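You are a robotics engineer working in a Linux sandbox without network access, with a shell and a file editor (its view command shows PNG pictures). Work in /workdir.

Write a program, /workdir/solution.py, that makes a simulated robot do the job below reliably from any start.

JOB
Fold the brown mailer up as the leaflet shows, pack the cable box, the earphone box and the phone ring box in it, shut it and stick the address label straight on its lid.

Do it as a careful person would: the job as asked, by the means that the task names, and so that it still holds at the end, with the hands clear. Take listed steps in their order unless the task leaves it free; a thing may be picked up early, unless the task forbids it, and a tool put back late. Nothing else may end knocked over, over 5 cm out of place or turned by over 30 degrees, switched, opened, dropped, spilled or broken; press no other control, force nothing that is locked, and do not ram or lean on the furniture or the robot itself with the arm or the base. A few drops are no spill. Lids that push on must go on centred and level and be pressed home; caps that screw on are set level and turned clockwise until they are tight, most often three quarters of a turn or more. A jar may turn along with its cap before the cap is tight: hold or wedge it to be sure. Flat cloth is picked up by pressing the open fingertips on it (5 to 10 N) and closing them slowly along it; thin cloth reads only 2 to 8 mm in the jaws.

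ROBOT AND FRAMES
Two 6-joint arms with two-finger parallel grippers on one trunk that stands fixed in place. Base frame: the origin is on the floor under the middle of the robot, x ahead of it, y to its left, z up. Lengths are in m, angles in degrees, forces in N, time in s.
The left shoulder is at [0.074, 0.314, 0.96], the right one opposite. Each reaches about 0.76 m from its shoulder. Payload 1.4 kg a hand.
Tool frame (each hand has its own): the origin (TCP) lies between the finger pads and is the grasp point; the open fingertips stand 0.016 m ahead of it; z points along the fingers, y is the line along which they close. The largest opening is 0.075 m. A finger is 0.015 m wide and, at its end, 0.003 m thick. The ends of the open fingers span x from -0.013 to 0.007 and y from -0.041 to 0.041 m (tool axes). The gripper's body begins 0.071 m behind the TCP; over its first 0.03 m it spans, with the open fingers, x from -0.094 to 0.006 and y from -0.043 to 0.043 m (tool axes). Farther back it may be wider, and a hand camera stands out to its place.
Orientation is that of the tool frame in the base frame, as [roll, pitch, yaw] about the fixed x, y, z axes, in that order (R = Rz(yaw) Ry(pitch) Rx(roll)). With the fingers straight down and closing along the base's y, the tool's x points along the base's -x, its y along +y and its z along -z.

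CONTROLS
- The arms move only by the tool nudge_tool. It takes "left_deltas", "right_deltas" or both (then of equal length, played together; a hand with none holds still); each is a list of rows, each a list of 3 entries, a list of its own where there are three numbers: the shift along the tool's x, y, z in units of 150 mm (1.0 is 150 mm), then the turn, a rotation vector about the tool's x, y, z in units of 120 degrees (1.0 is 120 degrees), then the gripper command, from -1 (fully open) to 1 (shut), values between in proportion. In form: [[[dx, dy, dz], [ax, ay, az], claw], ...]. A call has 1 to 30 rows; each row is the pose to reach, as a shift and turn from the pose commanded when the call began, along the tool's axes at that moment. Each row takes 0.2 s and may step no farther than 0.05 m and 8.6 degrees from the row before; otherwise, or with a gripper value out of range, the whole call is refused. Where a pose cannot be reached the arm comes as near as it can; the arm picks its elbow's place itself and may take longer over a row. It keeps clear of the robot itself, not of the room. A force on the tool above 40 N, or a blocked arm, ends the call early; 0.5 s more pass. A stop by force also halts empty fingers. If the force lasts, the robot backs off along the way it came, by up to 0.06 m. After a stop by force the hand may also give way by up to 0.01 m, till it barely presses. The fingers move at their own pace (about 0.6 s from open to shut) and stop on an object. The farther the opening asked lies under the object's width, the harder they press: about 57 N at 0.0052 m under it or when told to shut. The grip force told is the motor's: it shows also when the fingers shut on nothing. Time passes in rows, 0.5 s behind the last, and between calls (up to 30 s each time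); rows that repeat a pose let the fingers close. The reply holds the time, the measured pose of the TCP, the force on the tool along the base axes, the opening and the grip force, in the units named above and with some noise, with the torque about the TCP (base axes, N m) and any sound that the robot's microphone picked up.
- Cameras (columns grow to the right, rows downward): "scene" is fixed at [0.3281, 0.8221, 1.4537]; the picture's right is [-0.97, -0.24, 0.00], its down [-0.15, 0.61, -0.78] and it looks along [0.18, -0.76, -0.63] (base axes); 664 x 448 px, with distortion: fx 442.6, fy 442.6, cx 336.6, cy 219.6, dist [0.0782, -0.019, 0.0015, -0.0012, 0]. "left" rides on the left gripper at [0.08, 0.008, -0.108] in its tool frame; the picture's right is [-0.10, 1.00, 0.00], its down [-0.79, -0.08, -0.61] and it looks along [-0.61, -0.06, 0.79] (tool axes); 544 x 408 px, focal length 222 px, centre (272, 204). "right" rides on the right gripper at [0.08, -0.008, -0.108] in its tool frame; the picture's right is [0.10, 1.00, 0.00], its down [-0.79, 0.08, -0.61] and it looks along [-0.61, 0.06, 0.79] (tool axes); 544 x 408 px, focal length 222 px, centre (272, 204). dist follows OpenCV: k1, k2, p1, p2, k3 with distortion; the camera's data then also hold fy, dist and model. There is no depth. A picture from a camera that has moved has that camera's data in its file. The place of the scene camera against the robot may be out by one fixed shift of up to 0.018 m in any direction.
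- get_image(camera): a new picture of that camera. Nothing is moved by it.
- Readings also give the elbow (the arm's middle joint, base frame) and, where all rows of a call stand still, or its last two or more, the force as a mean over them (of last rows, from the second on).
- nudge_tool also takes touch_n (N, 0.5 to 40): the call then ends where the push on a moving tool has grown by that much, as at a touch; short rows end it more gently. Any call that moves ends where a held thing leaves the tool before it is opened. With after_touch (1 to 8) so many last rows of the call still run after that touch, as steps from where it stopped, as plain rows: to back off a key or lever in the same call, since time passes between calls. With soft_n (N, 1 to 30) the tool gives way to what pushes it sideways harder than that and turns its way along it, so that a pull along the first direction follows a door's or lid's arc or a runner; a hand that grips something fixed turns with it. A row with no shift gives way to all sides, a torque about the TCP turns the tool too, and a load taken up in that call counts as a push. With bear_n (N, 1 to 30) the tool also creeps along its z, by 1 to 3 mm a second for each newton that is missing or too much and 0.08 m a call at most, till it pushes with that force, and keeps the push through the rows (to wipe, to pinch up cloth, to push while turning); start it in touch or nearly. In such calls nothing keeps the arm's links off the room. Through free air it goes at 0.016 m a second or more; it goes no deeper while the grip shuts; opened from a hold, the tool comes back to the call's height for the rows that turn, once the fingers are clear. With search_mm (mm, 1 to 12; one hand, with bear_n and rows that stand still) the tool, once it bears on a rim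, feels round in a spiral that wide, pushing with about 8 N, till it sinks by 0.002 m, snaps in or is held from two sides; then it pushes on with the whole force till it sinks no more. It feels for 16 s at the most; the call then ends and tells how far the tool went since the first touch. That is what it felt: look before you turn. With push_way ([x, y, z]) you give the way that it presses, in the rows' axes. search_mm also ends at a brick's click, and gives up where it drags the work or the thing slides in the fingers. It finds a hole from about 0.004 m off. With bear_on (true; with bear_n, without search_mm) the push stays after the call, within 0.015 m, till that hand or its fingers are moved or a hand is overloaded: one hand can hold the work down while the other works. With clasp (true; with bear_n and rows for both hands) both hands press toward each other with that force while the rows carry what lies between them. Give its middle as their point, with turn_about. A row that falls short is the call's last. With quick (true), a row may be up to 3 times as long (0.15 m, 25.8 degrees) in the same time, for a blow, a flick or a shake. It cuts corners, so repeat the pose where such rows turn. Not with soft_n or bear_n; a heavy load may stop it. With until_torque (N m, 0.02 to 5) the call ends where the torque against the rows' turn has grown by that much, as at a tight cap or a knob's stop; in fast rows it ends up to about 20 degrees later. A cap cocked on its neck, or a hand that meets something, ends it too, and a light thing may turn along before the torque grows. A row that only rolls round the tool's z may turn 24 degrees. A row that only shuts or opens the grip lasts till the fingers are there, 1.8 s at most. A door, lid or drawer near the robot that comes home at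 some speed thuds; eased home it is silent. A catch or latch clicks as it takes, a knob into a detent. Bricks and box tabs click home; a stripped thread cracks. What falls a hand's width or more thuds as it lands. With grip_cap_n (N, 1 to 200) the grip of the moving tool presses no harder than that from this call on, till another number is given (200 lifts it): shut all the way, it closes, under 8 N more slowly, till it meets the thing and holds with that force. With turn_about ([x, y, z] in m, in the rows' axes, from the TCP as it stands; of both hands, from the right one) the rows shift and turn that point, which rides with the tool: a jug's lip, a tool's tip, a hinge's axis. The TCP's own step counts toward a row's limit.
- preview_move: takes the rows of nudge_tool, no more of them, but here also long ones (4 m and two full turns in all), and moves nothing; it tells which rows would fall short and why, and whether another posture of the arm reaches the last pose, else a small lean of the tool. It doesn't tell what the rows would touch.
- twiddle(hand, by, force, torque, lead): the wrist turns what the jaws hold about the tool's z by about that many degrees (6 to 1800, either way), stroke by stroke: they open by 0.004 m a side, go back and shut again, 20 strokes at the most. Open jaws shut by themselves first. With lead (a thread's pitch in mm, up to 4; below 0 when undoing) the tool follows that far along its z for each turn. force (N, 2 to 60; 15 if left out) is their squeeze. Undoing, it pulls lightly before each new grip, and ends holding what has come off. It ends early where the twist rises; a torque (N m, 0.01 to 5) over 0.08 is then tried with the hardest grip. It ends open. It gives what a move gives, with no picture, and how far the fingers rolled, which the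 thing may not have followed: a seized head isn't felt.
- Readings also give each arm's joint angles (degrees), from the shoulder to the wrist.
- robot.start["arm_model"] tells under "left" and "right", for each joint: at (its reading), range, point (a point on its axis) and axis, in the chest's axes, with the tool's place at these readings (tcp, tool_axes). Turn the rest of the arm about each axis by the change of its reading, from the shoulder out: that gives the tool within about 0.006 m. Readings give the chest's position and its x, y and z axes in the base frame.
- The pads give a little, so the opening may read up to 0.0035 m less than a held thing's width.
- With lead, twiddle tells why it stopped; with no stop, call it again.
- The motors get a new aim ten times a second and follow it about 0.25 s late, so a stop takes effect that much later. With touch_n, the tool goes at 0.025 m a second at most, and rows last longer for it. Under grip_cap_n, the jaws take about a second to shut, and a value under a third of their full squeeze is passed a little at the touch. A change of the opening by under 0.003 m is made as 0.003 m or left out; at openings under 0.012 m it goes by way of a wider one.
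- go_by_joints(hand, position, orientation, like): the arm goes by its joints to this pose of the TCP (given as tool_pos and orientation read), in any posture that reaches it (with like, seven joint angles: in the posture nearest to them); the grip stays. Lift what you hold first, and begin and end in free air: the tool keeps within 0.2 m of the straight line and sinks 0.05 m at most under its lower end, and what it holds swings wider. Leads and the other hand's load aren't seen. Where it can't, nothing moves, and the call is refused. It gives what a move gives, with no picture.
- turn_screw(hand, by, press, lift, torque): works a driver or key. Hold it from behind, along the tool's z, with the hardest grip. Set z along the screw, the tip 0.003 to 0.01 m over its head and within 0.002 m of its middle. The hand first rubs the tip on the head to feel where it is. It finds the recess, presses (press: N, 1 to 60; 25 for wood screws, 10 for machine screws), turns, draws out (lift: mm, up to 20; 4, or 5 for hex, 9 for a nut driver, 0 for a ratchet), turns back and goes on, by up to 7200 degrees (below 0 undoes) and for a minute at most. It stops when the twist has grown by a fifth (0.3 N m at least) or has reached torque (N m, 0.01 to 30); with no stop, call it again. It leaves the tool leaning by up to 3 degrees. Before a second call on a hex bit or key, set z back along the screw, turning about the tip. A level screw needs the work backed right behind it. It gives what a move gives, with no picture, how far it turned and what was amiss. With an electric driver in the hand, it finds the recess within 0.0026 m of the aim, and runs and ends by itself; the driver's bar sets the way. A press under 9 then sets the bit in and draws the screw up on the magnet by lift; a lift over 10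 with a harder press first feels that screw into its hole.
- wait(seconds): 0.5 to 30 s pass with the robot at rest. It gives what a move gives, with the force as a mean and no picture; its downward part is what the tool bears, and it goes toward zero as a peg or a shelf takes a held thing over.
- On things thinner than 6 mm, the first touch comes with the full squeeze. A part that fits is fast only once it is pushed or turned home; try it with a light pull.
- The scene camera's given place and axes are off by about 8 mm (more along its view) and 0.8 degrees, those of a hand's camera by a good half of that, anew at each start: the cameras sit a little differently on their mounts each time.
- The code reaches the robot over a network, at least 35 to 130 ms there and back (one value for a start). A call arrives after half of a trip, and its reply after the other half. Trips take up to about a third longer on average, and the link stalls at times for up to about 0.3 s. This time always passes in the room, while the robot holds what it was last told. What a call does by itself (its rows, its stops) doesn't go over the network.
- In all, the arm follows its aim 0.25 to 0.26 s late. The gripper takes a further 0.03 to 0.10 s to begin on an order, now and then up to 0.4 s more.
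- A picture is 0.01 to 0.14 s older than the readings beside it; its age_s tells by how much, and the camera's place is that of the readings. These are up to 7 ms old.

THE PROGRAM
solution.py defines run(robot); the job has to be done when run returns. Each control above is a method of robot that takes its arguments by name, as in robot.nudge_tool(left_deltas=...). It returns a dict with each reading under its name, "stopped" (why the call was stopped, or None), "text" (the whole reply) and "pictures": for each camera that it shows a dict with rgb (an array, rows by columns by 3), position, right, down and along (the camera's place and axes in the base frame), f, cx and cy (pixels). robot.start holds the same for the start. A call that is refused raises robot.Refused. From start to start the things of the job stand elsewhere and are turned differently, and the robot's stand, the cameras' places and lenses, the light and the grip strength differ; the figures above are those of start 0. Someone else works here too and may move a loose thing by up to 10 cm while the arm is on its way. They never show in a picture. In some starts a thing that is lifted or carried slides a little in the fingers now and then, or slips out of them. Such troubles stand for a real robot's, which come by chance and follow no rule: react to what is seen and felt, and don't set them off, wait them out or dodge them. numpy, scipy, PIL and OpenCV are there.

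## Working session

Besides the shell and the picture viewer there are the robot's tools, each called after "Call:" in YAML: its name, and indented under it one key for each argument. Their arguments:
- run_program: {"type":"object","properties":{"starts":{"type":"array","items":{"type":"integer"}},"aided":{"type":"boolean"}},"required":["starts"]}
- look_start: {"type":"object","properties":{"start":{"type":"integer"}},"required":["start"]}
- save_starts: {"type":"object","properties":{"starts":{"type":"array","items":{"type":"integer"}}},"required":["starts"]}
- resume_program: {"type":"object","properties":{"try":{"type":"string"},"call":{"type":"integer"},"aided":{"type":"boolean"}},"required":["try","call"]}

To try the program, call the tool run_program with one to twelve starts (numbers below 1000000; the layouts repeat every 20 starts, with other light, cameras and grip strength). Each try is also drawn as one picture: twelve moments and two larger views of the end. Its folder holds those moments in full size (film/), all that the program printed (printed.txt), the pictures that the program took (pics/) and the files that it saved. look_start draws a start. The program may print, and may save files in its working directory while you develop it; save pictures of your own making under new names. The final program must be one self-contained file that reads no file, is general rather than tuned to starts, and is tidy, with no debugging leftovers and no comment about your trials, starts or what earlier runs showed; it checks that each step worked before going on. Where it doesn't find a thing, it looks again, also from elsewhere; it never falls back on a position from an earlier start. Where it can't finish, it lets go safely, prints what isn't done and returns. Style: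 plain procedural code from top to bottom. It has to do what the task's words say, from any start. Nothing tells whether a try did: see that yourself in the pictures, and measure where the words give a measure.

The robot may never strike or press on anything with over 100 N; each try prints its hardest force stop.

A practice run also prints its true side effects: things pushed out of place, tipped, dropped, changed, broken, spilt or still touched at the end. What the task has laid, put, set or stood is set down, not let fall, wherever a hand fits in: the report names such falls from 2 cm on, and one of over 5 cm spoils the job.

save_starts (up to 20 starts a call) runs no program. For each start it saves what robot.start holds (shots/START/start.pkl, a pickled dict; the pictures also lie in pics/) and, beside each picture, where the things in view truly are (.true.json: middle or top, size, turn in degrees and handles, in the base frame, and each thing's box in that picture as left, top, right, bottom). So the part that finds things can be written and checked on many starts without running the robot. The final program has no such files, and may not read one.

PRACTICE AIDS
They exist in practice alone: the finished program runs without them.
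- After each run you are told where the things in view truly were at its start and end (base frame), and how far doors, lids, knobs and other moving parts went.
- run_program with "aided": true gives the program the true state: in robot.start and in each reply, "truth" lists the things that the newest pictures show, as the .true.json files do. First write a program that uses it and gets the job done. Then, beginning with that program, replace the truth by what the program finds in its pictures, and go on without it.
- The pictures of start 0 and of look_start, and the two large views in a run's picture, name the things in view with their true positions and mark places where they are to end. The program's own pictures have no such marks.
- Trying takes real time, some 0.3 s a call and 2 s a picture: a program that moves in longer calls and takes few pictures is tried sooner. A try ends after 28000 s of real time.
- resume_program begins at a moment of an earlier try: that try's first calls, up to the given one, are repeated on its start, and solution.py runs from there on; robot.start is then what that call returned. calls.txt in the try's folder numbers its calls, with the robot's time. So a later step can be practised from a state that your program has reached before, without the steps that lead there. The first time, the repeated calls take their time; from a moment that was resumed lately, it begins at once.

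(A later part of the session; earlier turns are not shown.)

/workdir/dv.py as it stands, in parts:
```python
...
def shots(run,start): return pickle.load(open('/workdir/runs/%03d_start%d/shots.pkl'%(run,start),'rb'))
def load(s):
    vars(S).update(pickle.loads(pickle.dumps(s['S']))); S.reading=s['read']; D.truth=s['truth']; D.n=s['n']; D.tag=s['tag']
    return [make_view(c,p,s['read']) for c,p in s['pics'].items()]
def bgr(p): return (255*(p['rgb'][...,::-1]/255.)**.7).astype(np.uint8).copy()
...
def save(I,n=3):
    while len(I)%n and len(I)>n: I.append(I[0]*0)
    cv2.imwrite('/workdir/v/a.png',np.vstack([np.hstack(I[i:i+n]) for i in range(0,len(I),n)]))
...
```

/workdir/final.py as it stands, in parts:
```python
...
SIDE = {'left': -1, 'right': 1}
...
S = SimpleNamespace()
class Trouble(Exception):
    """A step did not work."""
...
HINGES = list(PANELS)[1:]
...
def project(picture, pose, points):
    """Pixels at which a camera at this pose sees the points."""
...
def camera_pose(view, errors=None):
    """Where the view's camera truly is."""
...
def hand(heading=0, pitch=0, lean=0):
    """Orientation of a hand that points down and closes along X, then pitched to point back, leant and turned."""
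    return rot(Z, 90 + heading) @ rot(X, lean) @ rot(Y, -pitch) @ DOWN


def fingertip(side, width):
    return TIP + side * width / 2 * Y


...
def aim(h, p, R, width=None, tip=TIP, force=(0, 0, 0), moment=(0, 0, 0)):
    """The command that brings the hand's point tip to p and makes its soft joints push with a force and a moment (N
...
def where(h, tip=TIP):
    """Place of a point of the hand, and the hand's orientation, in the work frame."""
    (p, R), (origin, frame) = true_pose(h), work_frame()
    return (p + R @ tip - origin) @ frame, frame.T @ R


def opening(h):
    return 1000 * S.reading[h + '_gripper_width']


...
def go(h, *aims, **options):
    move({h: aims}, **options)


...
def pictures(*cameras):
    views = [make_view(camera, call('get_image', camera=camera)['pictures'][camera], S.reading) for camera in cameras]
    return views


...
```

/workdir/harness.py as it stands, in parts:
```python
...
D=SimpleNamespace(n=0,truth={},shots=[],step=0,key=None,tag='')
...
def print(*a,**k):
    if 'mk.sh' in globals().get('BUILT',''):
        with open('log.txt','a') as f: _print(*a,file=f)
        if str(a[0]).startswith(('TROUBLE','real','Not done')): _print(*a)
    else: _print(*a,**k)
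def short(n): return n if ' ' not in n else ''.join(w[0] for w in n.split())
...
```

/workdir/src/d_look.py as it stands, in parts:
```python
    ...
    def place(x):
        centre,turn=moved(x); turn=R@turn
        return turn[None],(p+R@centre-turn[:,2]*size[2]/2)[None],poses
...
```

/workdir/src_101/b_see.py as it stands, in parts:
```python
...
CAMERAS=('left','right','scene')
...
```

View /workdir/v/a.png

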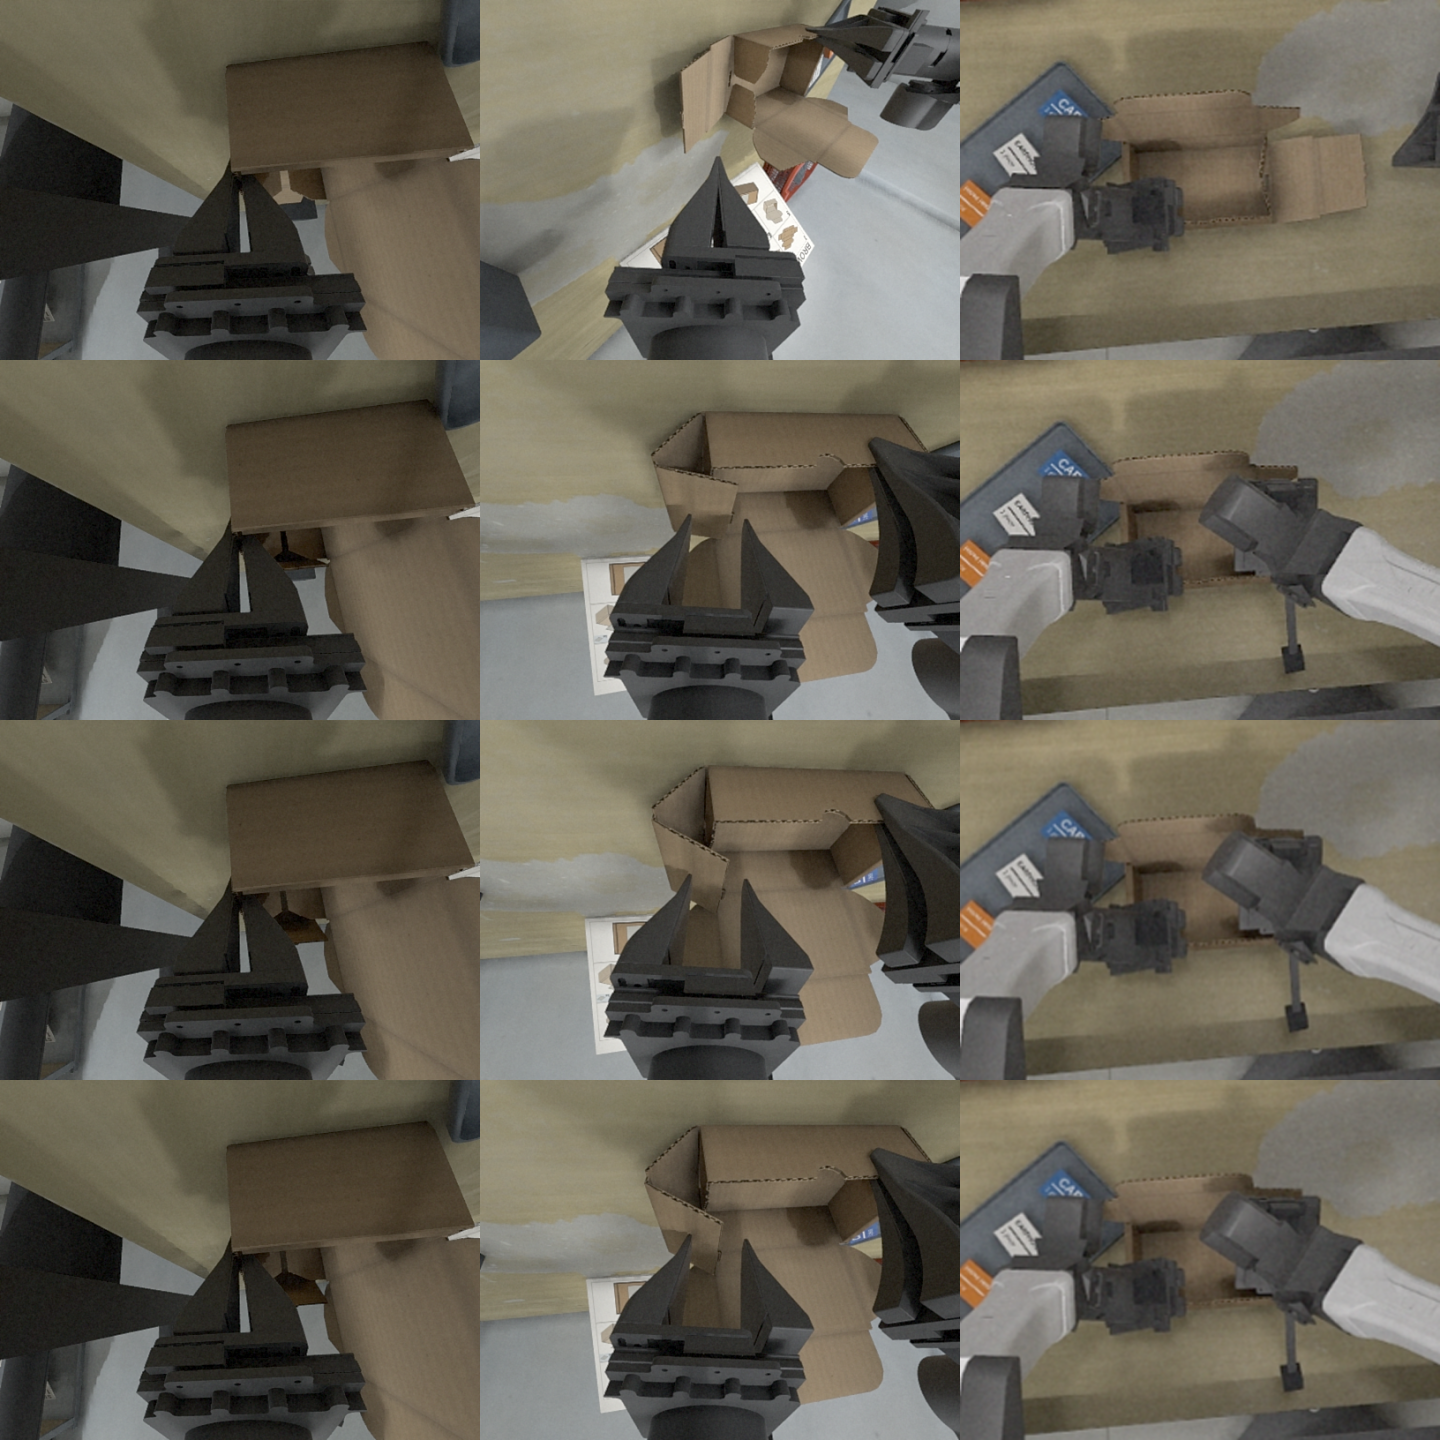

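```bash
cd /workdir && head -3 runs/103_start207/trace.txt; grep -n "" runs/103_start207/trace.txt | awk -F: '$1>0' | grep -n "lift_side\|pinch_side\|seat_tabs" | head -40 | cut -c1-260
```

```text
1 checkpoint:1155 l [300 297 200] F[ 0 -1  0] w74.9 r [272 -12 200] F[-1 -1  0] w74.9
3 park:474 l [271 330 233] F[1 0 0] w74.9 r [ 271 -331  233] F[-1  1 -1] w74.9
8 locate:524 l [271 330 233] F[1 0 0] w74.9 r [ 272 -331  233] F[ 1  0 -1] w74.9
113:113:300 lift_side:795 l [-183   -8    9] F[-2  2 -1] w0.0 r [ 45 -52  43] F[0 0 2] w2.4
114:114:302 lift_side:797 l [-126   -7   89] F[-1  1  0] w66.1 r [ 45 -52  43] F[0 0 1] w2.4
115:115:304 lift_side:798 l [-83  -8  52] F[0 1 2] w66.1 r [ 45 -52  43] F[ 1 -1  1] w2.4
116:116:306 pinch_side:809 l [-78  -7  33] F[0 0 0] w27.6 r [ 44 -51  43] F[0 1 0] w2.4
117:117:308 pinch_side:809 l [-78  -8  33] F[0 1 1] w27.6 r [ 46 -51  42] F[-1  0  4] w2.4
118:118:310 pinch_side:809 l [-78  -9  32] F[ 0 -1  3] w27.3 r [ 45 -51  42] F[0 0 2] w2.4
119:119:312 seat_tabs:814 l [-81 -10  30] F[1 2 2] w24.1 r [ 45 -51  42] F[0 1 2] w2.4
120:120:314 seat_tabs:814 l [-82 -10  28] F[-2 -2  8] w19.2 r [ 46 -51  42] F[-2  1  0] w2.4
121:121:316 seat_tabs:814 l [-85  -7  29] F[-1  0  0] w12.3 r [ 45 -50  43] F[0 0 0] w2.4
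122:122:318 seat_tabs:814 l [-85  -8  29] F[-1  1  0] w11.9 r [ 45 -51  43] F[1 0 1] w2.4
123:123:320 seat_tabs:814 l [-86  -7  28] F[-1 -1  9] w11.9 r [ 45 -51  43] F[-1  0 -1] w2.4
124:124:322 seat_tabs:814 l [-87  -6  28] F[0 1 0] w9.5 r [ 45 -49  43] F[0 1 0] w2.4
125:125:324 seat_tabs:814 l [-87  -6  27] F[0 0 0] w9.5 r [ 45 -50  43] F[-1  0  1] w2.4
126:126:326 seat_tabs:814 l [-86  -7  25] F[ 0 -3 10] w9.5 r [ 46 -50  42] F[-1  1 -1] w2.4
127:127:328 seat_tabs:817 l [-86  -7  26] F[1 0 0] w40.3 r [ 46 -50  42] F[0 1 1] w2.4
128:128:330 seat_tabs:817 l [-80 -20  84] F[ 0 -1 -1] w40.3 r [ 46 -50  42] F[0 0 0] w2.4
165:165:429 lift_side:795 l [-42 -51  37] F[1 0 5] w2.4 r [184  -9  12] F[ 1 -2  0] w0.0
166:166:431 lift_side:797 l [-42 -51  37] F[0 0 4] w2.4 r [129  -8  90] F[ 2 -1  0] w65.5
167:167:433 lift_side:798 l [-42 -51  37] F[1 1 5] w2.4 r [84 -9 50] F[ 1 -1  3] w65.8
168:168:435 pinch_side:809 l [-42 -51  37] F[-1  0  0] w2.4 r [74 -7 37] F[ 0  0 -1] w29.4
169:169:437 pinch_side:809 l [-42 -51  37] F[0 1 3] w2.4 r [74 -7 37] F[1 0 1] w29.4
170:170:439 pinch_side:809 l [-42 -51  37] F[-1  0  4] w2.4 r [75 -9 33] F[-1  1  2] w29.0
171:171:441 seat_tabs:814 l [-42 -51  36] F[0 1 1] w2.4 r [ 77 -10  32] F[3 0 4] w20.6
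172:172:443 seat_tabs:814 l [-42 -51  36] F[-1  0  3] w2.4 r [77 -9 32] F[1 0 7] w20.6
173:173:445 seat_tabs:814 l [-42 -51  36] F[0 1 1] w2.4 r [ 78 -10  32] F[ 2 -2  9] w19.6
174:174:447 seat_tabs:814 l [-42 -51  36] F[0 0 3] w2.4 r [79 -8 31] F[ 1 -2 12] w19.6
175:175:449 seat_tabs:814 l [-42 -51  36] F[1 0 0] w2.4 r [ 79 -10  31] F[ 3 -2 20] w19.2
176:176:451 seat_tabs:814 l [-42 -51  36] F[0 1 2] w2.4 r [ 80 -10  29] F[ 3 -2 21] w18.9
177:177:453 seat_tabs:814 l [-42 -51  36] F[0 0 3] w2.4 r [77 -8 32] F[ 4 -2  6] w18.9
178:178:455 seat_tabs:814 l [-42 -51  37] F[-1  1  1] w2.4 r [77 -8 34] F[2 0 0] w18.9
179:179:457 seat_tabs:814 l [-42 -51  36] F[0 1 2] w2.4 r [77 -8 33] F[ 3 -1  7] w17.8
180:180:459 seat_tabs:814 l [-42 -51  36] F[0 0 2] w2.4 r [78 -8 32] F[ 3 -2 11] w17.8
181:181:461 seat_tabs:814 l [-43 -51  36] F[1 1 0] w2.4 r [79 -8 31] F[ 3 -2 16] w17.1
182:182:463 seat_tabs:814 l [-43 -51  36] F[0 1 2] w2.4 r [80 -9 30] F[ 2 -1 21] w16.8
183:183:465 seat_tabs:814 l [-42 -51  36] F[-1  1  2] w2.4 r [78 -8 32] F[ 3 -2  5] w17.1
184:184:467 seat_tabs:814 l [-42 -51  36] F[-2  0  3] w2.4 r [78 -7 33] F[ 2 -1 -1] w17.1
185:185:469 seat_tabs:814 l [-42 -51  36] F[1 1 1] w2.4 r [79 -7 32] F[2 0 6] w16.4
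186:186:471 seat_tabs:814 l [-43 -51  36] F[0 1 0] w2.4 r [80 -7 31] F[ 3 -2 12] w15.7
187:187:473 seat_tabs:814 l [-42 -51  36] F[2 0 3] w2.4 r [80 -9 30] F[ 4 -2 14] w13.6
188:188:475 seat_tabs:814 l [-43 -51  36] F[1 1 0] w2.4 r [81 -9 29] F[ 4 -2 20] w12.9
```

```bash
cd /workdir && cat > k11.py <<'E'
import glob,re,sys
for f in sorted(glob.glob('runs/*_start*/log.txt')):
    r=int(f[5:8])
    if r<int(sys.argv[1]): continue
    t=open(f).read()
    for m in re.finditer(r'== (\d+) roll_side (\w+) call (\d+).*?(?=\n==|\Z)',t,re.S):
        out=[];cur=[]
        for l in m.group(0).split('\n'):
            if l.startswith('   pinch'): p=l.split(); cur.append('%s/%s'%(p[2],p[3]))
            elif 'roll_side' in l and re.match(r' *\d+ roll',l):
                if cur: out.append(' '.join(cur)); cur=[]
        if len(out)>1 or (out and (len(out[0].split())>3 or float(out[0].split('/')[0])>12.5)): print(f[5:-8],m[2][0],' | '.join(out)[:230])
E
python3 k11.py 85; grep -c "roll_side .* call" runs/09*/log.txt runs/10*/log.txt | awk -F: '{s+=$2} END{print s}'
```

```text
092_start1 l 20.5/[-91. 5.4/[-91.
092_start1 r 34.8/[ 31.0/[
092_start10 r 21.1/[ 28.6/[
092_start12 l 25.8/[-84. 8.2/[-85.
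092_start12 r 32.2/[ 29.3/[
092_start14 r 21.1/[ 4.7/[
092_start15 l 19.3/[-85. 24.6/[-86. | 10.0/[-86. 21.5/[-86.
092_start18 l 33.3/[-91.
092_start2 l 27.2/[-86. 28.8/[-89. | 22.2/[-88. 27.7/[-89. | 21.1/[-85. 27.7/[-85.
092_start2 r 27.4/[88. 33.7/[ | 5.8/[ 10.1/[
092_start4 l 30.8/[-87. 19.0/[-88.
092_start6 l 23.1/[-84. 26.3/[-85.
092_start6 r 30.2/[ 9.0/[ | 22.4/[ 22.2/[ | 6.5/[ 9.4/[ | 31.7/[ 28.6/[ 3.3/[ 9.6/[ | 22.5/[ 5.6/[
093_start20 r 29/[ 11/[
093_start22 l 22/[-88. 14/[-89.
093_start22 r 22/[ 33/[
093_start23 l 22/[-89. 10/[-89.
093_start23 r 49/[ 31/[ 57/[
093_start26 l 21/[-84. 9/[-83.
093_start30 l 50/[-86. 32/[-87. 10/[-88.
093_start30 r 30/[ 11/[
093_start32 l 21/[-84. 27/[-85. 56/[-85. | 22/[-85. 28/[-85. 56/[-86. | 21/[-85. 9/[-85. 3/[-85. | 22/[-84. 28/[-85. 10/[-84. 18/[-84. 27/[-84. 55/[-84. | 45/[-86. 22/[-85. 54/[-85. 19/[-84. 28/[-84. 3/[-85. | 9/[-82. 23/[-82. 56/[-82. | 7/[-83
093_start35 l 26/[-86. 26/[-87. 52/[-87.
093_start35 r 20/[ 10/[
093_start38 r 28/[ 11/[
101_start22 r 8.9/25 9.7/1 9.7/0 9.7/1
101_start24 l 8.4/47 8.4/48 8.4/48 9.3/9 9.3/9
101_start24 r 14.3/53 13.7/53 13.1/31 9.7/3
101_start27 l 9.7/1 10.0/1 9.5/1 9.5/3
101_start29 l 12.8/2 9.2/18 10.3/0 9.2/4 9.7/6 9.5/4
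101_start32 r 18.6/46 18.1/43 18.1/43 16.7/56 16.2/56 15.7/56 9.2/5 9.2/5 9.2/6
101_start34 r 13.0/1 10.0/0 9.8/0 11.8/5
101_start36 l 9.6/1 9.6/1 9.6/1 9.6/2 8.4/49
101_start37 r 16.8/57 16.5/57 15.9/57 9.3/6 9.3/7
101_start39 l 8.5/47 8.5/47 8.5/47 9.6/3 9.5/2 9.5/3 9.5/2
101_start39 r 13.0/1 10.2/0
103_start103 r 15.3/50 14.1/32 13.0/26 9.5/5 8.4/58
103_start202 l 9.7/0 9.7/1 9.7/1 12.2/0 9.4/6 9.4/6 9.4/4 9.4/4 9.4/4
103_start202 r 15.1/58 14.0/57 13.7/32 9.0/28 9.7/3
103_start207 r 19.6/48 19.2/47 18.9/44 17.8/53 17.1/49 16.8/48 15.7/54 13.6/32 12.9/29 | 9.5/1 9.5/1 9.5/1 9.8/1 9.8/0 9.8/0 9.5/1 9.5/0 9.5/0 | 9.5/2 9.5/2 9.5/3 8.8/25 9.5/1 9.5/1 9.5/2 9.5/0 9.5/1 | 9.5/1 9.8/1 9.8/2 10.1/1 10.1/1 10.1/1 9.1/
103_start211 l 8.9/13 8.9/21 8.9/20 12.9/0 8.9/27 10.0/0 8.9/26
103_start211 r 10.4/4 10.4/4 10.4/5 9.2/4 9.2/5
103_start212 l 9.4/4 9.4/4 9.4/5 9.4/4 9.4/3 9.4/4 9.4/3 9.7/4 9.4/4
103_start212 r 13.3/24 13.0/23 13.0/22 9.4/3 9.4/4
103_start215 l 9.2/6 9.2/6 9.2/7 9.5/4 9.5/5 9.5/5 9.5/4 9.5/3 9.5/3
103_start215 r 17.4/39 17.2/38 17.2/37 8.6/53 8.6/53 8.6/53 9.7/3
103_start216 l 9.7/2 9.7/1 9.7/2 8.7/48 8.5/48 8.5/48 9.7/2 9.7/2 9.7/2
103_start219 l 9.7/1 9.9/2 9.9/2 9.9/1 9.5/3 9.5/4 9.7/2
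87
```

```bash
cd /workdir && cat harness.py | head -120; cat mk.sh; cat x0.py | head -30
```

```text
# development hooks: truth comparison, saving of state and pictures
import glob,pickle,os,sys,time,traceback
np.set_printoptions(precision=1,suppress=True,linewidth=200)
D=SimpleNamespace(n=0,truth={},shots=[],step=0,key=None,tag='')
TRUE={'front wall':'front','back wall':'back','lid':'lid','tuck flap':'flap'}
for _h in HANDS:
    for _a,_b in(('front ear','front ear'),('back ear','back ear'),('outer wall','outer'),('wall top','top'),('inner wall','inner'),('lid wing','wing')): TRUE[_h+' '+_a]=_h+' '+_b
_print=print
def print(*a,**k):
    if 'mk.sh' in globals().get('BUILT',''):
        with open('log.txt','a') as f: _print(*a,file=f)
        if str(a[0]).startswith(('TROUBLE','real','Not done')): _print(*a)
    else: _print(*a,**k)
def short(n): return n if ' ' not in n else ''.join(w[0] for w in n.split())
def dbg(*a): pass
def audit(*a): pass
def note(name,r):
    D.n+=1
    if name in('nudge_tool','wait'):
        f=sys._getframe(2)
        while f.f_code.co_name in('go','move','rest','settle','_rest'): f=f.f_back
        T=getattr(D,'trace',None)
        if T is None: T=D.trace=open('trace.txt','w',1)
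        try: _print(D.n,'%s:%d'%(f.f_code.co_name,f.f_lineno),*['%s %s F%s w%.1f'%(h[0],where(h)[0].round().astype(int),(np.array(r[h+'_ft_force'])@work_frame()[1]).round().astype(int),opening(h)) for h in HANDS],file=T)
        except Exception: pass
    if r.get('heard'): print('   heard',r['heard'])
    if r.get('stopped'): print('   stop',r['stopped'][:70])
    new={TRUE.get(t['name'][13:],t['name']):dict(t,t=D.n) for t in r.get('truth',[])}; D.truth.update(new)
    if 'brown mailer' in new and new['brown mailer']['tilt']<2:
        b=new['brown mailer']
        for n,kids,e in(('back',('lid','left back ear','right back ear'),Y),('front',('left front ear','right front ear'),-Y),('left outer',('left top',),-X),('right outer',('right top',),X)):
            k=next((k for k in kids if k in new),None)
            if n not in new and k:
                p=(np.array(new[k]['pivot'])-b['centre'])@rot(Z,b['yaw'])*1000; D.truth[n]=dict(t=D.n,now=(np.degrees(np.arctan2(p[2],p@e-(51.5 if e[1] else 88.3)))+90)%360-90)
def state(): return pickle.loads(pickle.dumps({k:v for k,v in vars(S).items() if k not in('robot','clues','reading')}))
def keep(views):
    f=sys._getframe(2); chain=[]
    while f and f.f_code.co_name not in('run','attempt') and len(chain)<3: chain.append(f.f_code.co_name); f=f.f_back
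    D.tag='<'.join(chain)
    D.shots.append(dict(tag=D.tag,n=D.n,pics={v.camera:v.picture for v in views},read={k:v for k,v in S.reading.items() if k not in('pictures','truth','text')},truth=dict(D.truth),S=state(),args={k:v for k,v in sys._getframe(2).f_locals.items() if k in('expected','others')}))
def true_place(T):
    b=T['brown mailer']; pose=np.r_[np.array(b['centre'][:2])*1000,b['yaw']]
    if b['tilt']>30: pose[:2]+=(rot(Z,b['yaw'])@Y)[:2]*51.5*(np.cos(np.radians(b['tilt']))-1)
    return pose,b['tilt']
def verdict(result,T,n):
    out=['%d/%d'%(result.found,result.missed)]; fold=dict(zip(FOLDS,result.x[3:]))
    if 'brown mailer' not in T: return out+[result.x[:3].round(),*['%s=%.0f'%(short(k),v) for k,v in fold.items() if abs(v)>8]]
    pose,tilt=true_place(T); out+=[pose.round().astype(int),'e',(result.x[:3]-pose).round().astype(int)]
    if tilt>1: out.append('tilt=%.0f(%+.0f)'%(tilt,fold['rock']-tilt))
    for k in HINGES:
        if k in T and T[k]['t']>n-4:
            d=fold[k]-T[k]['now']; old=D.__dict__.setdefault('shown',{})
            o=old.get(k,(0,0))
            if abs(d-o[1])>(12 if k[-3:] in('top','ner') else 5) or abs(T[k]['now']-o[0])>5: out.append('%s=%.0f(%+.0f)'%(short(k),T[k]['now'],d)); old[k]=T[k]['now'],d
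    return out
def judge(result,views):
    v=verdict(result,D.truth,D.n); key=np.r_[v[1],v[3]] if len(v)>3 and isinstance(v[2],str) and v[2]=='e' else None; last=getattr(D,'last',None)
    if key is None or last is None or len(v)>4 or abs(key-last).max()>4 or not result.good or result.missed>.15*result.found: print(' ',len(D.shots)-1,D.tag[5:].split('<')[0],*v,'' if result.good else 'BAD'); D.last=key
def judge_thing(name,result):
    t=D.truth.get({'label':'address label','mailer':'brown mailer'}.get(name,name)); x=result.x[:3]
    e=x-[t['centre'][0]*1000,t['centre'][1]*1000,t['yaw']] if t else 0*x; e[2]=(e[2]+90)%180-90
    print(' ',len(D.shots)-1,name,'%d/%d'%(result.found,result.missed),result.x[:4].round().astype(int),*(['e',e.round().astype(int),'tilt',t['tilt']] if t else []),'' if result.good else 'BAD')
def judge_held(name,result): print(' ',len(D.shots)-1,'held',name,'%d/%d'%(result.found,result.missed),result.x)
def peek(tag=''):
    views=pictures('scene'); T=D.truth
    if 'brown mailer' in T:
        pose,tilt=true_place(T); print('   peek',len(D.shots)-1,tag,pose.round().astype(int),'z%.0f tilt %.0f'%(T['brown mailer']['centre'][2]*1000,tilt),*['%s=%.0f'%(short(k),T[k]['now']) for k in HINGES if k in T and T[k]['t']==D.n and abs(T[k]['now']-S.fold[k])>11])
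_rest=rest
def rest(t):
    _rest(t)
    if t>=4 and 'brown mailer' in D.truth: peek(sys._getframe(1).f_code.co_name)
def snag(e): print('   snag',['%s:%d'%(f.name,f.lineno) for f in traceback.extract_tb(e.__traceback__)][1:5]); peek('snag')
def checkpoint(k,name):
    call('wait',seconds=.5); D.step=k; print('== %d %s call %d t %.0f'%(k,name,D.n,S.reading['clock']))
    pickle.dump((state(),D.n,k,D.truth),open('/workdir/st/n_%.2f_%.0f_%.0f.pkl'%(S.reading['clock'],*1000*np.array(S.reading['chest position'][:2])),'wb'))
def restore(robot):
    begin(robot); note('start',robot.start); D.n=0
    if robot.start['clock']<.4: return 0
    def off(f): 
        a=pickle.load(open(f,'rb'))[0]['aims']
        return sum(np.linalg.norm(a[h].pose[0]-read_pose(h,robot.start)[0]) for h in HANDS)
    fs=[f for f in glob.glob('/workdir/st/n_*.pkl') if abs(float(f.split('_')[1])-robot.start['clock'])<.26]
    f=min(fs,key=lambda f:abs(float(f.split('_')[1])-robot.start['clock'])*100+off(f)); st,D.n,k,D.truth=pickle.load(open(f,'rb')); vars(S).update(st); S.stirred=dict(S.stirred) if isinstance(S.stirred,dict) else {}; print('resumed',f)
    return k
def dev_run(robot,last=99,retry=False):
    first=restore(robot); t0=time.time(); last=last if last>=0 else first-last-1
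    try:
        for k,(step,*a) in enumerate(STEPS):
            if first<=k<=last: checkpoint(k,' '.join([step.__name__,*a])); attempt(step,*a) if retry else step(*a)
        checkpoint(min(last+1,len(STEPS)),'end')
    except Trouble as e: print('TROUBLE',D.step,e,[f.name for f in traceback.extract_tb(e.__traceback__)][1:5]); pictures(*CAMERAS); give_up()
    finally: pickle.dump(D.shots,open('shots.pkl','wb')); print('real %.0f s, began %s'%(time.time()-t0,time.strftime('%H:%M:%S',time.gmtime(t0))))
#!/bin/bash
# usage: mk.sh "args of dev_run" [override.py]
cd /workdir; mkdir -p snap; n=snap/$(date +%d%H%M%S).py; cat src/[a-z]_*.py harness.py $2 > $n; if [ -z "$2" ]; then echo "BUILT='mk.sh'" >> $n; fi; echo "def run(robot): dev_run(robot,$1)" >> $n; cp $n solution.py; python3 -c "import ast;ast.parse(open('solution.py').read())"
STEPS=[(globals()[f.__name__],*a) for f,*a in STEPS]
```

```bash
cd /workdir && grep -n "inner\|'top'\|outer" src/b_see.py | cut -c1-260 | head; cat > x1.py <<'E'
def pk(tag,cams=('scene',)):
    pictures(*cams); T=D.truth
    print('   pk',tag,*['%s=%.0f'%(short(k),T[k]['now']) for k in HINGES if k in T and T[k]['t']>D.n-len(cams) and ('right' in k or k in('front','back')) and 'wing' not in k],where('right')[0].round(),'w%.1f/%.0f'%(opening('right'),S.reading['right_finger_force']))
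def pinch_side(h):
    s=SIDE[h]; down=((55,55,41,4),(62,48,32,5),(63,38,29,5)); pk('lifted')
    for x,z,width,push in down:
        go(h,*[aim(h,(x*s,-5,z),hand(0,33,s*np.interp(z,(25,52),(0,20))),width,fingertip(s,width),(-s,0,-push)) for _ in range(2)],step=6); pk('down')
def seat_tabs(h):
    s,R=SIDE[h],hand(0,33)
    for width,z,push in[(23,34,4),(18,29,4),(13.5,24,4),(9.5,20,5),(9.5,18,9),(9.5,15,14)]:
        go(h,*[aim(h,((90-width/2)*s,-5,z),R,width,force=-push*Z)]*2); pk('seat %s'%width,('scene',) if width!=13.5 else CAMERAS)
    pk('end',CAMERAS); raise Trouble('end')
STEPS=[(globals()[f.__name__],*a) for f,*a in STEPS]
E
./mk.sh -1,False x1.py
```

```text
2:"# The outer and inner outline of an open finger as its own hand's camera sees it."
80:def edge_clues(view,pose,planes,ends,mask,reach,inner):
90:    keep=(outline|(inner&left&right&left2&right2))&~covered(arms,(-2,2),np.where(outline,1.3,1)).any(0)
103:def fit(views,masks,shape,place,start,covariance,reaches,inner=False):
113:        clues=[edge_clues(view,pose,planes,ends,mask,reach,inner and reach<12) for view,pose,mask in zip(views,poses,masks)]
135:def fit_thing(views,mask_of,shape,frames,start,doubt,reaches=(14,8,5),inner=False):
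140:    result=fit(views,[mask_of(view) for view in views],shape,place,np.r_[start,S.usual],covariance,reaches,inner)
```

Call:
resume_program:
  try: "103_start207"
  call: 422
  aided: true

```text
start 207: the program ran to its end; ended at 528 s after 64 calls; force stops 0; side effects: none; picture: runs/104_start207/film.png
truly, at the start (base frame, m): brown mailer middle [0.306, 0.012, 0.751], turned -93.0 degrees; cable box middle [0.475, 0.304, 0.762], turned -140.0 degrees; brown mailer inside top [0.31, 0.011, 0.753], turned -93.0 degrees; earphone box middle [0.428, 0.366, 0.762], turned -148.0 degrees; phone ring box middle [0.381, 0.428, 0.762], turned -137.0 degrees; address label middle [0.411, -0.315, 0.825], turned -90.0 degrees; brown mailer front wall middle [0.226, 0.015, 0.751], turned to 0.0 degrees (shut 90.0, open 0.0); brown mailer right front ear middle [0.223, -0.092, 0.751], turned to -0.0 degrees (shut 90.0, open 0.0); brown mailer right outer wall middle [0.301, -0.106, 0.751], turned to -0.0 degrees (shut 90.0, open 0.0); brown mailer left inner wall middle [0.314, 0.193, 0.751], turned to -0.0 degrees (shut 90.0, open 0.0); brown mailer back wall middle [0.387, 0.008, 0.751], turned to -0.0 degrees (shut 90.0, open 0.0); brown mailer right wall top middle [0.3, -0.138, 0.751], turned to -0.0 degrees (shut 90.0, open 0.0); brown mailer left front ear middle [0.232, 0.122, 0.751], turned to -0.0 degrees (shut 90.0, open 0.0); brown mailer left wall top middle [0.313, 0.161, 0.751], turned to -0.0 degrees (shut 90.0, open 0.0); brown mailer right back ear middle [0.381, -0.099, 0.751], turned to 0.0 degrees (shut 90.0, open 0.0); brown mailer left outer wall middle [0.312, 0.129, 0.751], turned to -0.0 degrees (shut 90.0,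 open 0.0)
truly, at the end (base frame, m): brown mailer middle [0.382, 0.148, 0.751], turned -91.0 degrees; cable box middle [0.479, 0.307, 0.762], turned -139.0 degrees; brown mailer inside top [0.386, 0.148, 0.753], turned -91.0 degrees; earphone box middle [0.43, 0.368, 0.762], turned -147.0 degrees; phone ring box middle [0.382, 0.43, 0.762], turned -136.0 degrees; address label middle [0.411, -0.315, 0.825], turned -90.0 degrees; brown mailer left lid wing middle [0.435, 0.245, 0.86], turned to 0.0 degrees (shut 90.0, open 0.0); brown mailer left wall top middle [0.383, 0.233, 0.81], turned to 89.4 degrees (shut 90.0, open 0.0); brown mailer tuck flap middle [0.434, 0.147, 0.935], turned to 0.9 degrees (shut 90.0, open 0.0); brown mailer left outer wall middle [0.383, 0.236, 0.781], turned to 89.5 degrees (shut 90.0, open 0.0); brown mailer left inner wall middle [0.383, 0.229, 0.781], turned to 89.9 degrees (shut 90.0, open 0.0); brown mailer lid middle [0.434, 0.147, 0.859], turned to -1.1 degrees (shut 90.0, open 0.0); label feeder middle [0.455, -0.315, 0.787], turned -90.0 degrees; brown mailer front wall middle [0.33, 0.148, 0.78], turned to 89.1 degrees (shut 90.0, open 0.0); picking tray middle [0.431, 0.368, 0.757], turned -142.0 degrees; brown mailer back wall middle [0.433, 0.147, 0.781], turned to 90.4 degrees (shut 90.0, open 0.0)
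truly, parts that move: brown mailer front wall turns from 90 (shut) to 0 (open) degrees: 0 at the start, -0.2 to 97.9 on the way, 89.1 at the end; brown mailer right front ear turns from 90 (shut) to 0 (open) degrees: -0 at the start, -0.8 to 169.7 on the way, 89.4 at the end; brown mailer right outer wall turns from 90 (shut) to 0 (open) degrees: -0 at the start, -0 to 90.8 on the way, 51.8 at the end; brown mailer left inner wall turns from 90 (shut) to 0 (open) degrees: -0 at the start, -0 to 105.5 on the way, 89.9 at the end; brown mailer back wall turns from 90 (shut) to 0 (open) degrees: -0 at the start, -0 to 162 on the way, 90.4 at the end; brown mailer right wall top turns from 90 (shut) to 0 (open) degrees: -0 at the start, -0 to 98.9 on the way, 57 at the end; brown mailer left front ear turns from 90 (shut) to 0 (open) degrees: -0 at the start, -0 to 172 on the way, 89.4 at the end; brown mailer left wall top turns from 90 (shut) to 0 (open) degrees: -0 at the start, -0.1 to 91.6 on the way, 89.4 at the end
resumed /workdir/st/n_486.70_-0_0.pkl
== 13 roll_side right call 423 t 488
  0 roll_side 169/3 [382 148 -91] e [6 0 0] front=89(+1) back=89(-1) lbe=89(+1) lfe=89(+1) lo=90(+1) lt=89(-4) li=90(+6) rfe=101(+4) 
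   pk lifted front=89 back=88 rbe=102 rfe=101 ro=90 rt=86 ri=11 [82. -9. 52.] w65.8/1
   pk down front=89 back=88 rbe=109 rfe=101 ro=91 rt=94 ri=13 [72. -9. 50.] w40.6/0
   stop stopped in row 3 (right hand): the held thing left the tool; the comma
   stop stopped in row 6 (right hand): the held thing left the tool; the comma
   pk down front=89 back=91 rbe=99 rfe=97 ro=91 rt=99 ri=30 [74. -8. 43.] w31.8/1
   pk down front=89 back=89 rbe=96 rfe=95 ro=91 rt=99 ri=46 [73. -8. 35.] w29.0/1
   pk seat 23 front=89 back=92 rbe=94 rfe=94 ro=90 rt=99 ri=59 [76. -8. 30.] w23.1/0
   pk seat 18 front=89 back=89 rbe=94 rfe=93 ro=90 rt=92 ri=68 [77. -8. 30.] w20.6/22
   pk seat 13.5 front=89 back=90 rbe=94 rfe=94 ro=90 rt=87 ri=76 [78. -7. 30.] w19.2/46
   pk seat 9.5 front=89 back=90 rfe=94 ro=90 rt=84 ri=80 [79. -7. 29.] w18.2/41
   pk seat 9.5 front=89 back=90 rfe=94 ro=90 rt=78 ri=89 [80. -8. 29.] w16.4/54
   pk seat 9.5 front=89 back=90 rfe=94 ro=90 rt=77 ri=91 [81. -9. 28.] w15.7/54
   pk end front=89 back=90 rfe=94 ro=90 rt=77 ri=91 [81. -9. 28.] w15.7/54
TROUBLE 13 end ['roll_side', 'seat_tabs']
   sync [-0.  1.  2.] [-1. -0. -1.]
real 119 s, began 21:59:10
```

```bash
cd /workdir && python3 - <<'E'
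from dv import *
sh=shots(104,207); I=[]
for s in sh:
    if 'right' in s['pics'] and s['tag'].startswith('pk'):
        for c,p in s['pics'].items():
            im=bgr(p)
            if c=='scene':
                v=[x for x in load(s) if x.camera=='scene'][0]; m=project(p,camera_pose(v),np.r_[S.place[:2],800]); im=cv2.resize(cv2.getRectSubPix(im,(150,112),tuple(m)),(544,408),interpolation=cv2.INTER_CUBIC)
            else: im=cv2.resize(im[60:264,136:408],(544,408),interpolation=cv2.INTER_CUBIC)
            I.append(im)
        T=s['truth']
        for k in('right inner','right top','right outer','brown mailer','left inner','left top','left outer','right front ear'): print(k,{a:b for a,b in T[k].items() if a not in('name','t','box')})
save(I)
E
sed -n 1,30p src/d_look.py | cut -c1-330
```

```text
right inner {'centre': [0.382, 0.076, 0.783], 'handles': [[0.382, 0.082, 0.763]], 'moves': 'turns', 'axis': [-1.0, 0.01, 0.0], 'pivot': [0.382, 0.068, 0.81], 'now': 75.9, 'shut_open': [90.0, 0.0]}
right top {'centre': [0.382, 0.065, 0.81], 'moves': 'turns', 'axis': [-1.0, 0.01, 0.0], 'pivot': [0.382, 0.061, 0.809], 'now': 86.9, 'shut_open': [90.0, 0.0]}
right outer {'centre': [0.382, 0.061, 0.781], 'moves': 'turns', 'axis': [-1.0, 0.01, 0.0], 'pivot': [0.382, 0.061, 0.751], 'now': 90.5, 'shut_open': [90.0, 0.0]}
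brown mailer {'centre': [0.383, 0.149, 0.751], 'size': [0.176, 0.103, 0.003], 'yaw': -90.0, 'tilt': 0, 'foot_top_z': [0.75, 0.753]}
left inner {'centre': [0.383, 0.231, 0.781], 'handles': [[0.383, 0.23, 0.76]], 'moves': 'turns', 'axis': [1.0, -0.01, 0.0], 'pivot': [0.383, 0.231, 0.81], 'now': 89.9, 'shut_open': [90.0, 0.0]}
left top {'centre': [0.383, 0.234, 0.809], 'moves': 'turns', 'axis': [1.0, -0.01, 0.0], 'pivot': [0.384, 0.238, 0.809], 'now': 89.4, 'shut_open': [90.0, 0.0]}
left outer {'centre': [0.384, 0.238, 0.781], 'moves': 'turns', 'axis': [1.0, -0.01, 0.0], 'pivot': [0.384, 0.237, 0.751], 'now': 89.5, 'shut_open': [90.0, 0.0]}
right front ear {'centre': [0.353, 0.066, 0.779], 'handles': [[0.37, 0.067, 0.776]], 'moves': 'turns', 'axis': [-0.02, 0.0, 1.0], 'pivot': [0.33, 0.065, 0.781], 'now': 93.5, 'shut_open': [90.0, 0.0]}
right inner {'centre': [0.382, 0.074, 0.783], 'handles': [[0.382, 0.078, 0.763]], 'moves': 'turns', 'axis': [-1.0, 0.01, 0.0], 'pivot': [0.382, 0.068, 0.811], 'now': 90.9, 'shut_open': [90.0, 0.0]}
right top {'centre': [0.382, 0.065, 0.81], 'moves': 'turns', 'axis': [-1.0, 0.01, 0.0], 'pivot': [0.382, 0.061, 0.809], 'now': 77.0, 'shut_open': [90.0, 0.0]}
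right outer {'centre': [0.382, 0.061, 0.781], 'moves': 'turns', 'axis': [-1.0, 0.01, 0.0], 'pivot': [0.382, 0.061, 0.751], 'now': 90.5, 'shut_open': [90.0, 0.0]}
brown mailer {'centre': [0.383, 0.149, 0.751], 'size': [0.176, 0.103, 0.003], 'yaw': -90.0, 'tilt': 0, 'foot_top_z': [0.75, 0.753]}
left inner {'centre': [0.383, 0.231, 0.781], 'handles': [[0.383, 0.23, 0.76]], 'moves': 'turns', 'axis': [1.0, -0.01, 0.0], 'pivot': [0.383, 0.231, 0.81], 'now': 89.9, 'shut_open': [90.0, 0.0]}
left top {'centre': [0.383, 0.234, 0.809], 'moves': 'turns', 'axis': [1.0, -0.01, 0.0], 'pivot': [0.384, 0.238, 0.809], 'now': 89.4, 'shut_open': [90.0, 0.0]}
left outer {'centre': [0.384, 0.238, 0.781], 'moves': 'turns', 'axis': [1.0, -0.01, 0.0], 'pivot': [0.384, 0.237, 0.751], 'now': 89.5, 'shut_open': [90.0, 0.0]}
right front ear {'centre': [0.353, 0.066, 0.779], 'handles': [[0.37, 0.067, 0.776]], 'moves': 'turns', 'axis': [-0.02, 0.0, 1.0], 'pivot': [0.33, 0.065, 0.781], 'now': 93.6, 'shut_open': [90.0, 0.0]}
"## Looking"
MAILER=solid([panel[3] for panel in PANELS.values()],3)
FOLDS=['rock','roll','up']+HINGES
def pictures(*cameras):
    views=[make_view(camera,call('get_image',camera=camera)['pictures'][camera],S.reading) for camera in cameras]
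    dbg(keep(views))
    return views
def mailer_points(): origin,frame=work_frame(); return sheet(S.fold)@frame.T+origin
def mailer_frames(x):
    turn=rot(Z,x[2]); R,t=map(np.array,zip(*panel_frames(dict(zip(FOLDS,x[3:]))).values()))
    return turn@R,t@turn.T+[*x[:2],TABLE_TOP]
def fit_mailer(views,place,fold,moved=(),shift=6,reaches=(14,8,5)):
    """Fit the mailer from a guess; the hinges that were just moved are the least sure."""
    doubt=[shift,shift,shift/2]+[9 if name in moved else 2.5 if name in HINGES else .6 for name in FOLDS]
    return fit_thing(views,card_mask,MAILER,mailer_frames,np.r_[place,[fold.get(name,0) for name in FOLDS]],doubt,reaches,True)
def search_mailer(views,fold,xs,ys,yaws):
    points=sheet(fold)
    return search(views,[(card_mask,points[::len(points)//110],1)],xs,ys,yaws)
def look(expected={},*others,lost=False):
    """Measure the mailer's place and folds, which are expected to be as given, or else as in one of the others.

    Where that does not fit, or a step was broken off, the hinges that were worked on are tried at all angles.
    """
    views=pictures(*CAMERAS); S.stirred|=expected; S.worked|=set(S.stirred)
    folds=[S.fold,*(S.guesses or[S.fold|S.stirred])] if lost else[S.fold|expected|other for other in({},*others)]
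    if not lost: S.guesses=folds
    def likeliest(guesses,*loose):
        results=[fit_mailer(views,place,fold,S.stirred if lost else expected,*loose) for place,fold in guesses]
        return max(results,key=lambda result:result.evidence+4*(result is results[0]))
    def varied(result,name,angles):
```

View /workdir/v/a.png

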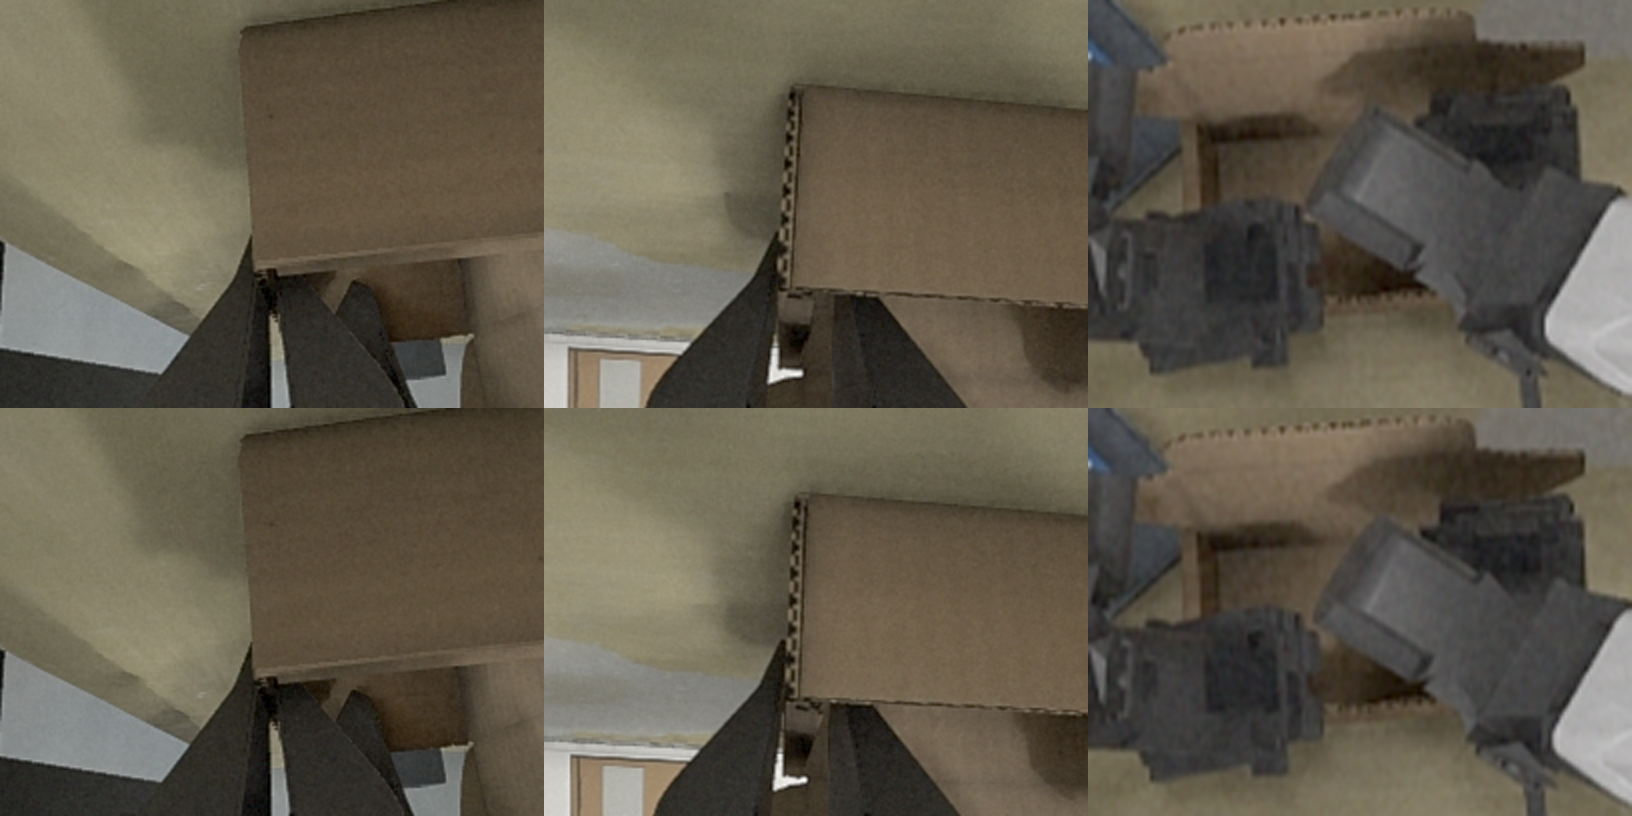

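```bash
cd /workdir && cat > x1.py <<'E'
def pk(tag,cams=('scene',)):
    pictures(*cams); T=D.truth
    print('   pk',tag,*['%s=%.0f'%(short(k),T[k]['now']) for k in HINGES if k in T and T[k]['t']>D.n-len(cams) and ('right' in k or k in('front','back')) and 'wing' not in k],where('right')[0].round(),'w%.1f/%.0f'%(opening('right'),S.reading['right_finger_force']))
def seat_tabs(h):
    s,R=SIDE[h],hand(0,33); again=[(16,20,0),(16,32,0),(13,26,3),(9.3,22,5),(9.3,19,9),(9.3,16,14)]
    for width,z,push in[(23,34,4),(18,29,4),(13.5,24,4),(9.5,20,5),(9.5,18,9),(9.5,15,14)]+2*again:
        go(h,*[aim(h,((90-width/2)*s,-5,z),R,width,force=-push*Z)]*2); pk('seat %s'%width)
        if width<14 and opening(h)>width+2:
            p=where(h)[0]
            for lean in(0,6,12,18,0): go(h,*[aim(h,p,hand(0,33,lean*s))]*2); pk('lean %s'%lean)
        if S.clicked and width<10: break
    p=where(h)[0]; go(h,aim(h,p,R),*[aim(h,p,R,40)]*2); go(h,aim(h,(80*s,-15,90),hand(0,28,10*s))); pk('end'); raise Trouble('end')
STEPS=[(globals()[f.__name__],*a) for f,*a in STEPS]
E
./mk.sh -1,False x1.py
```

```text
(no output)
```

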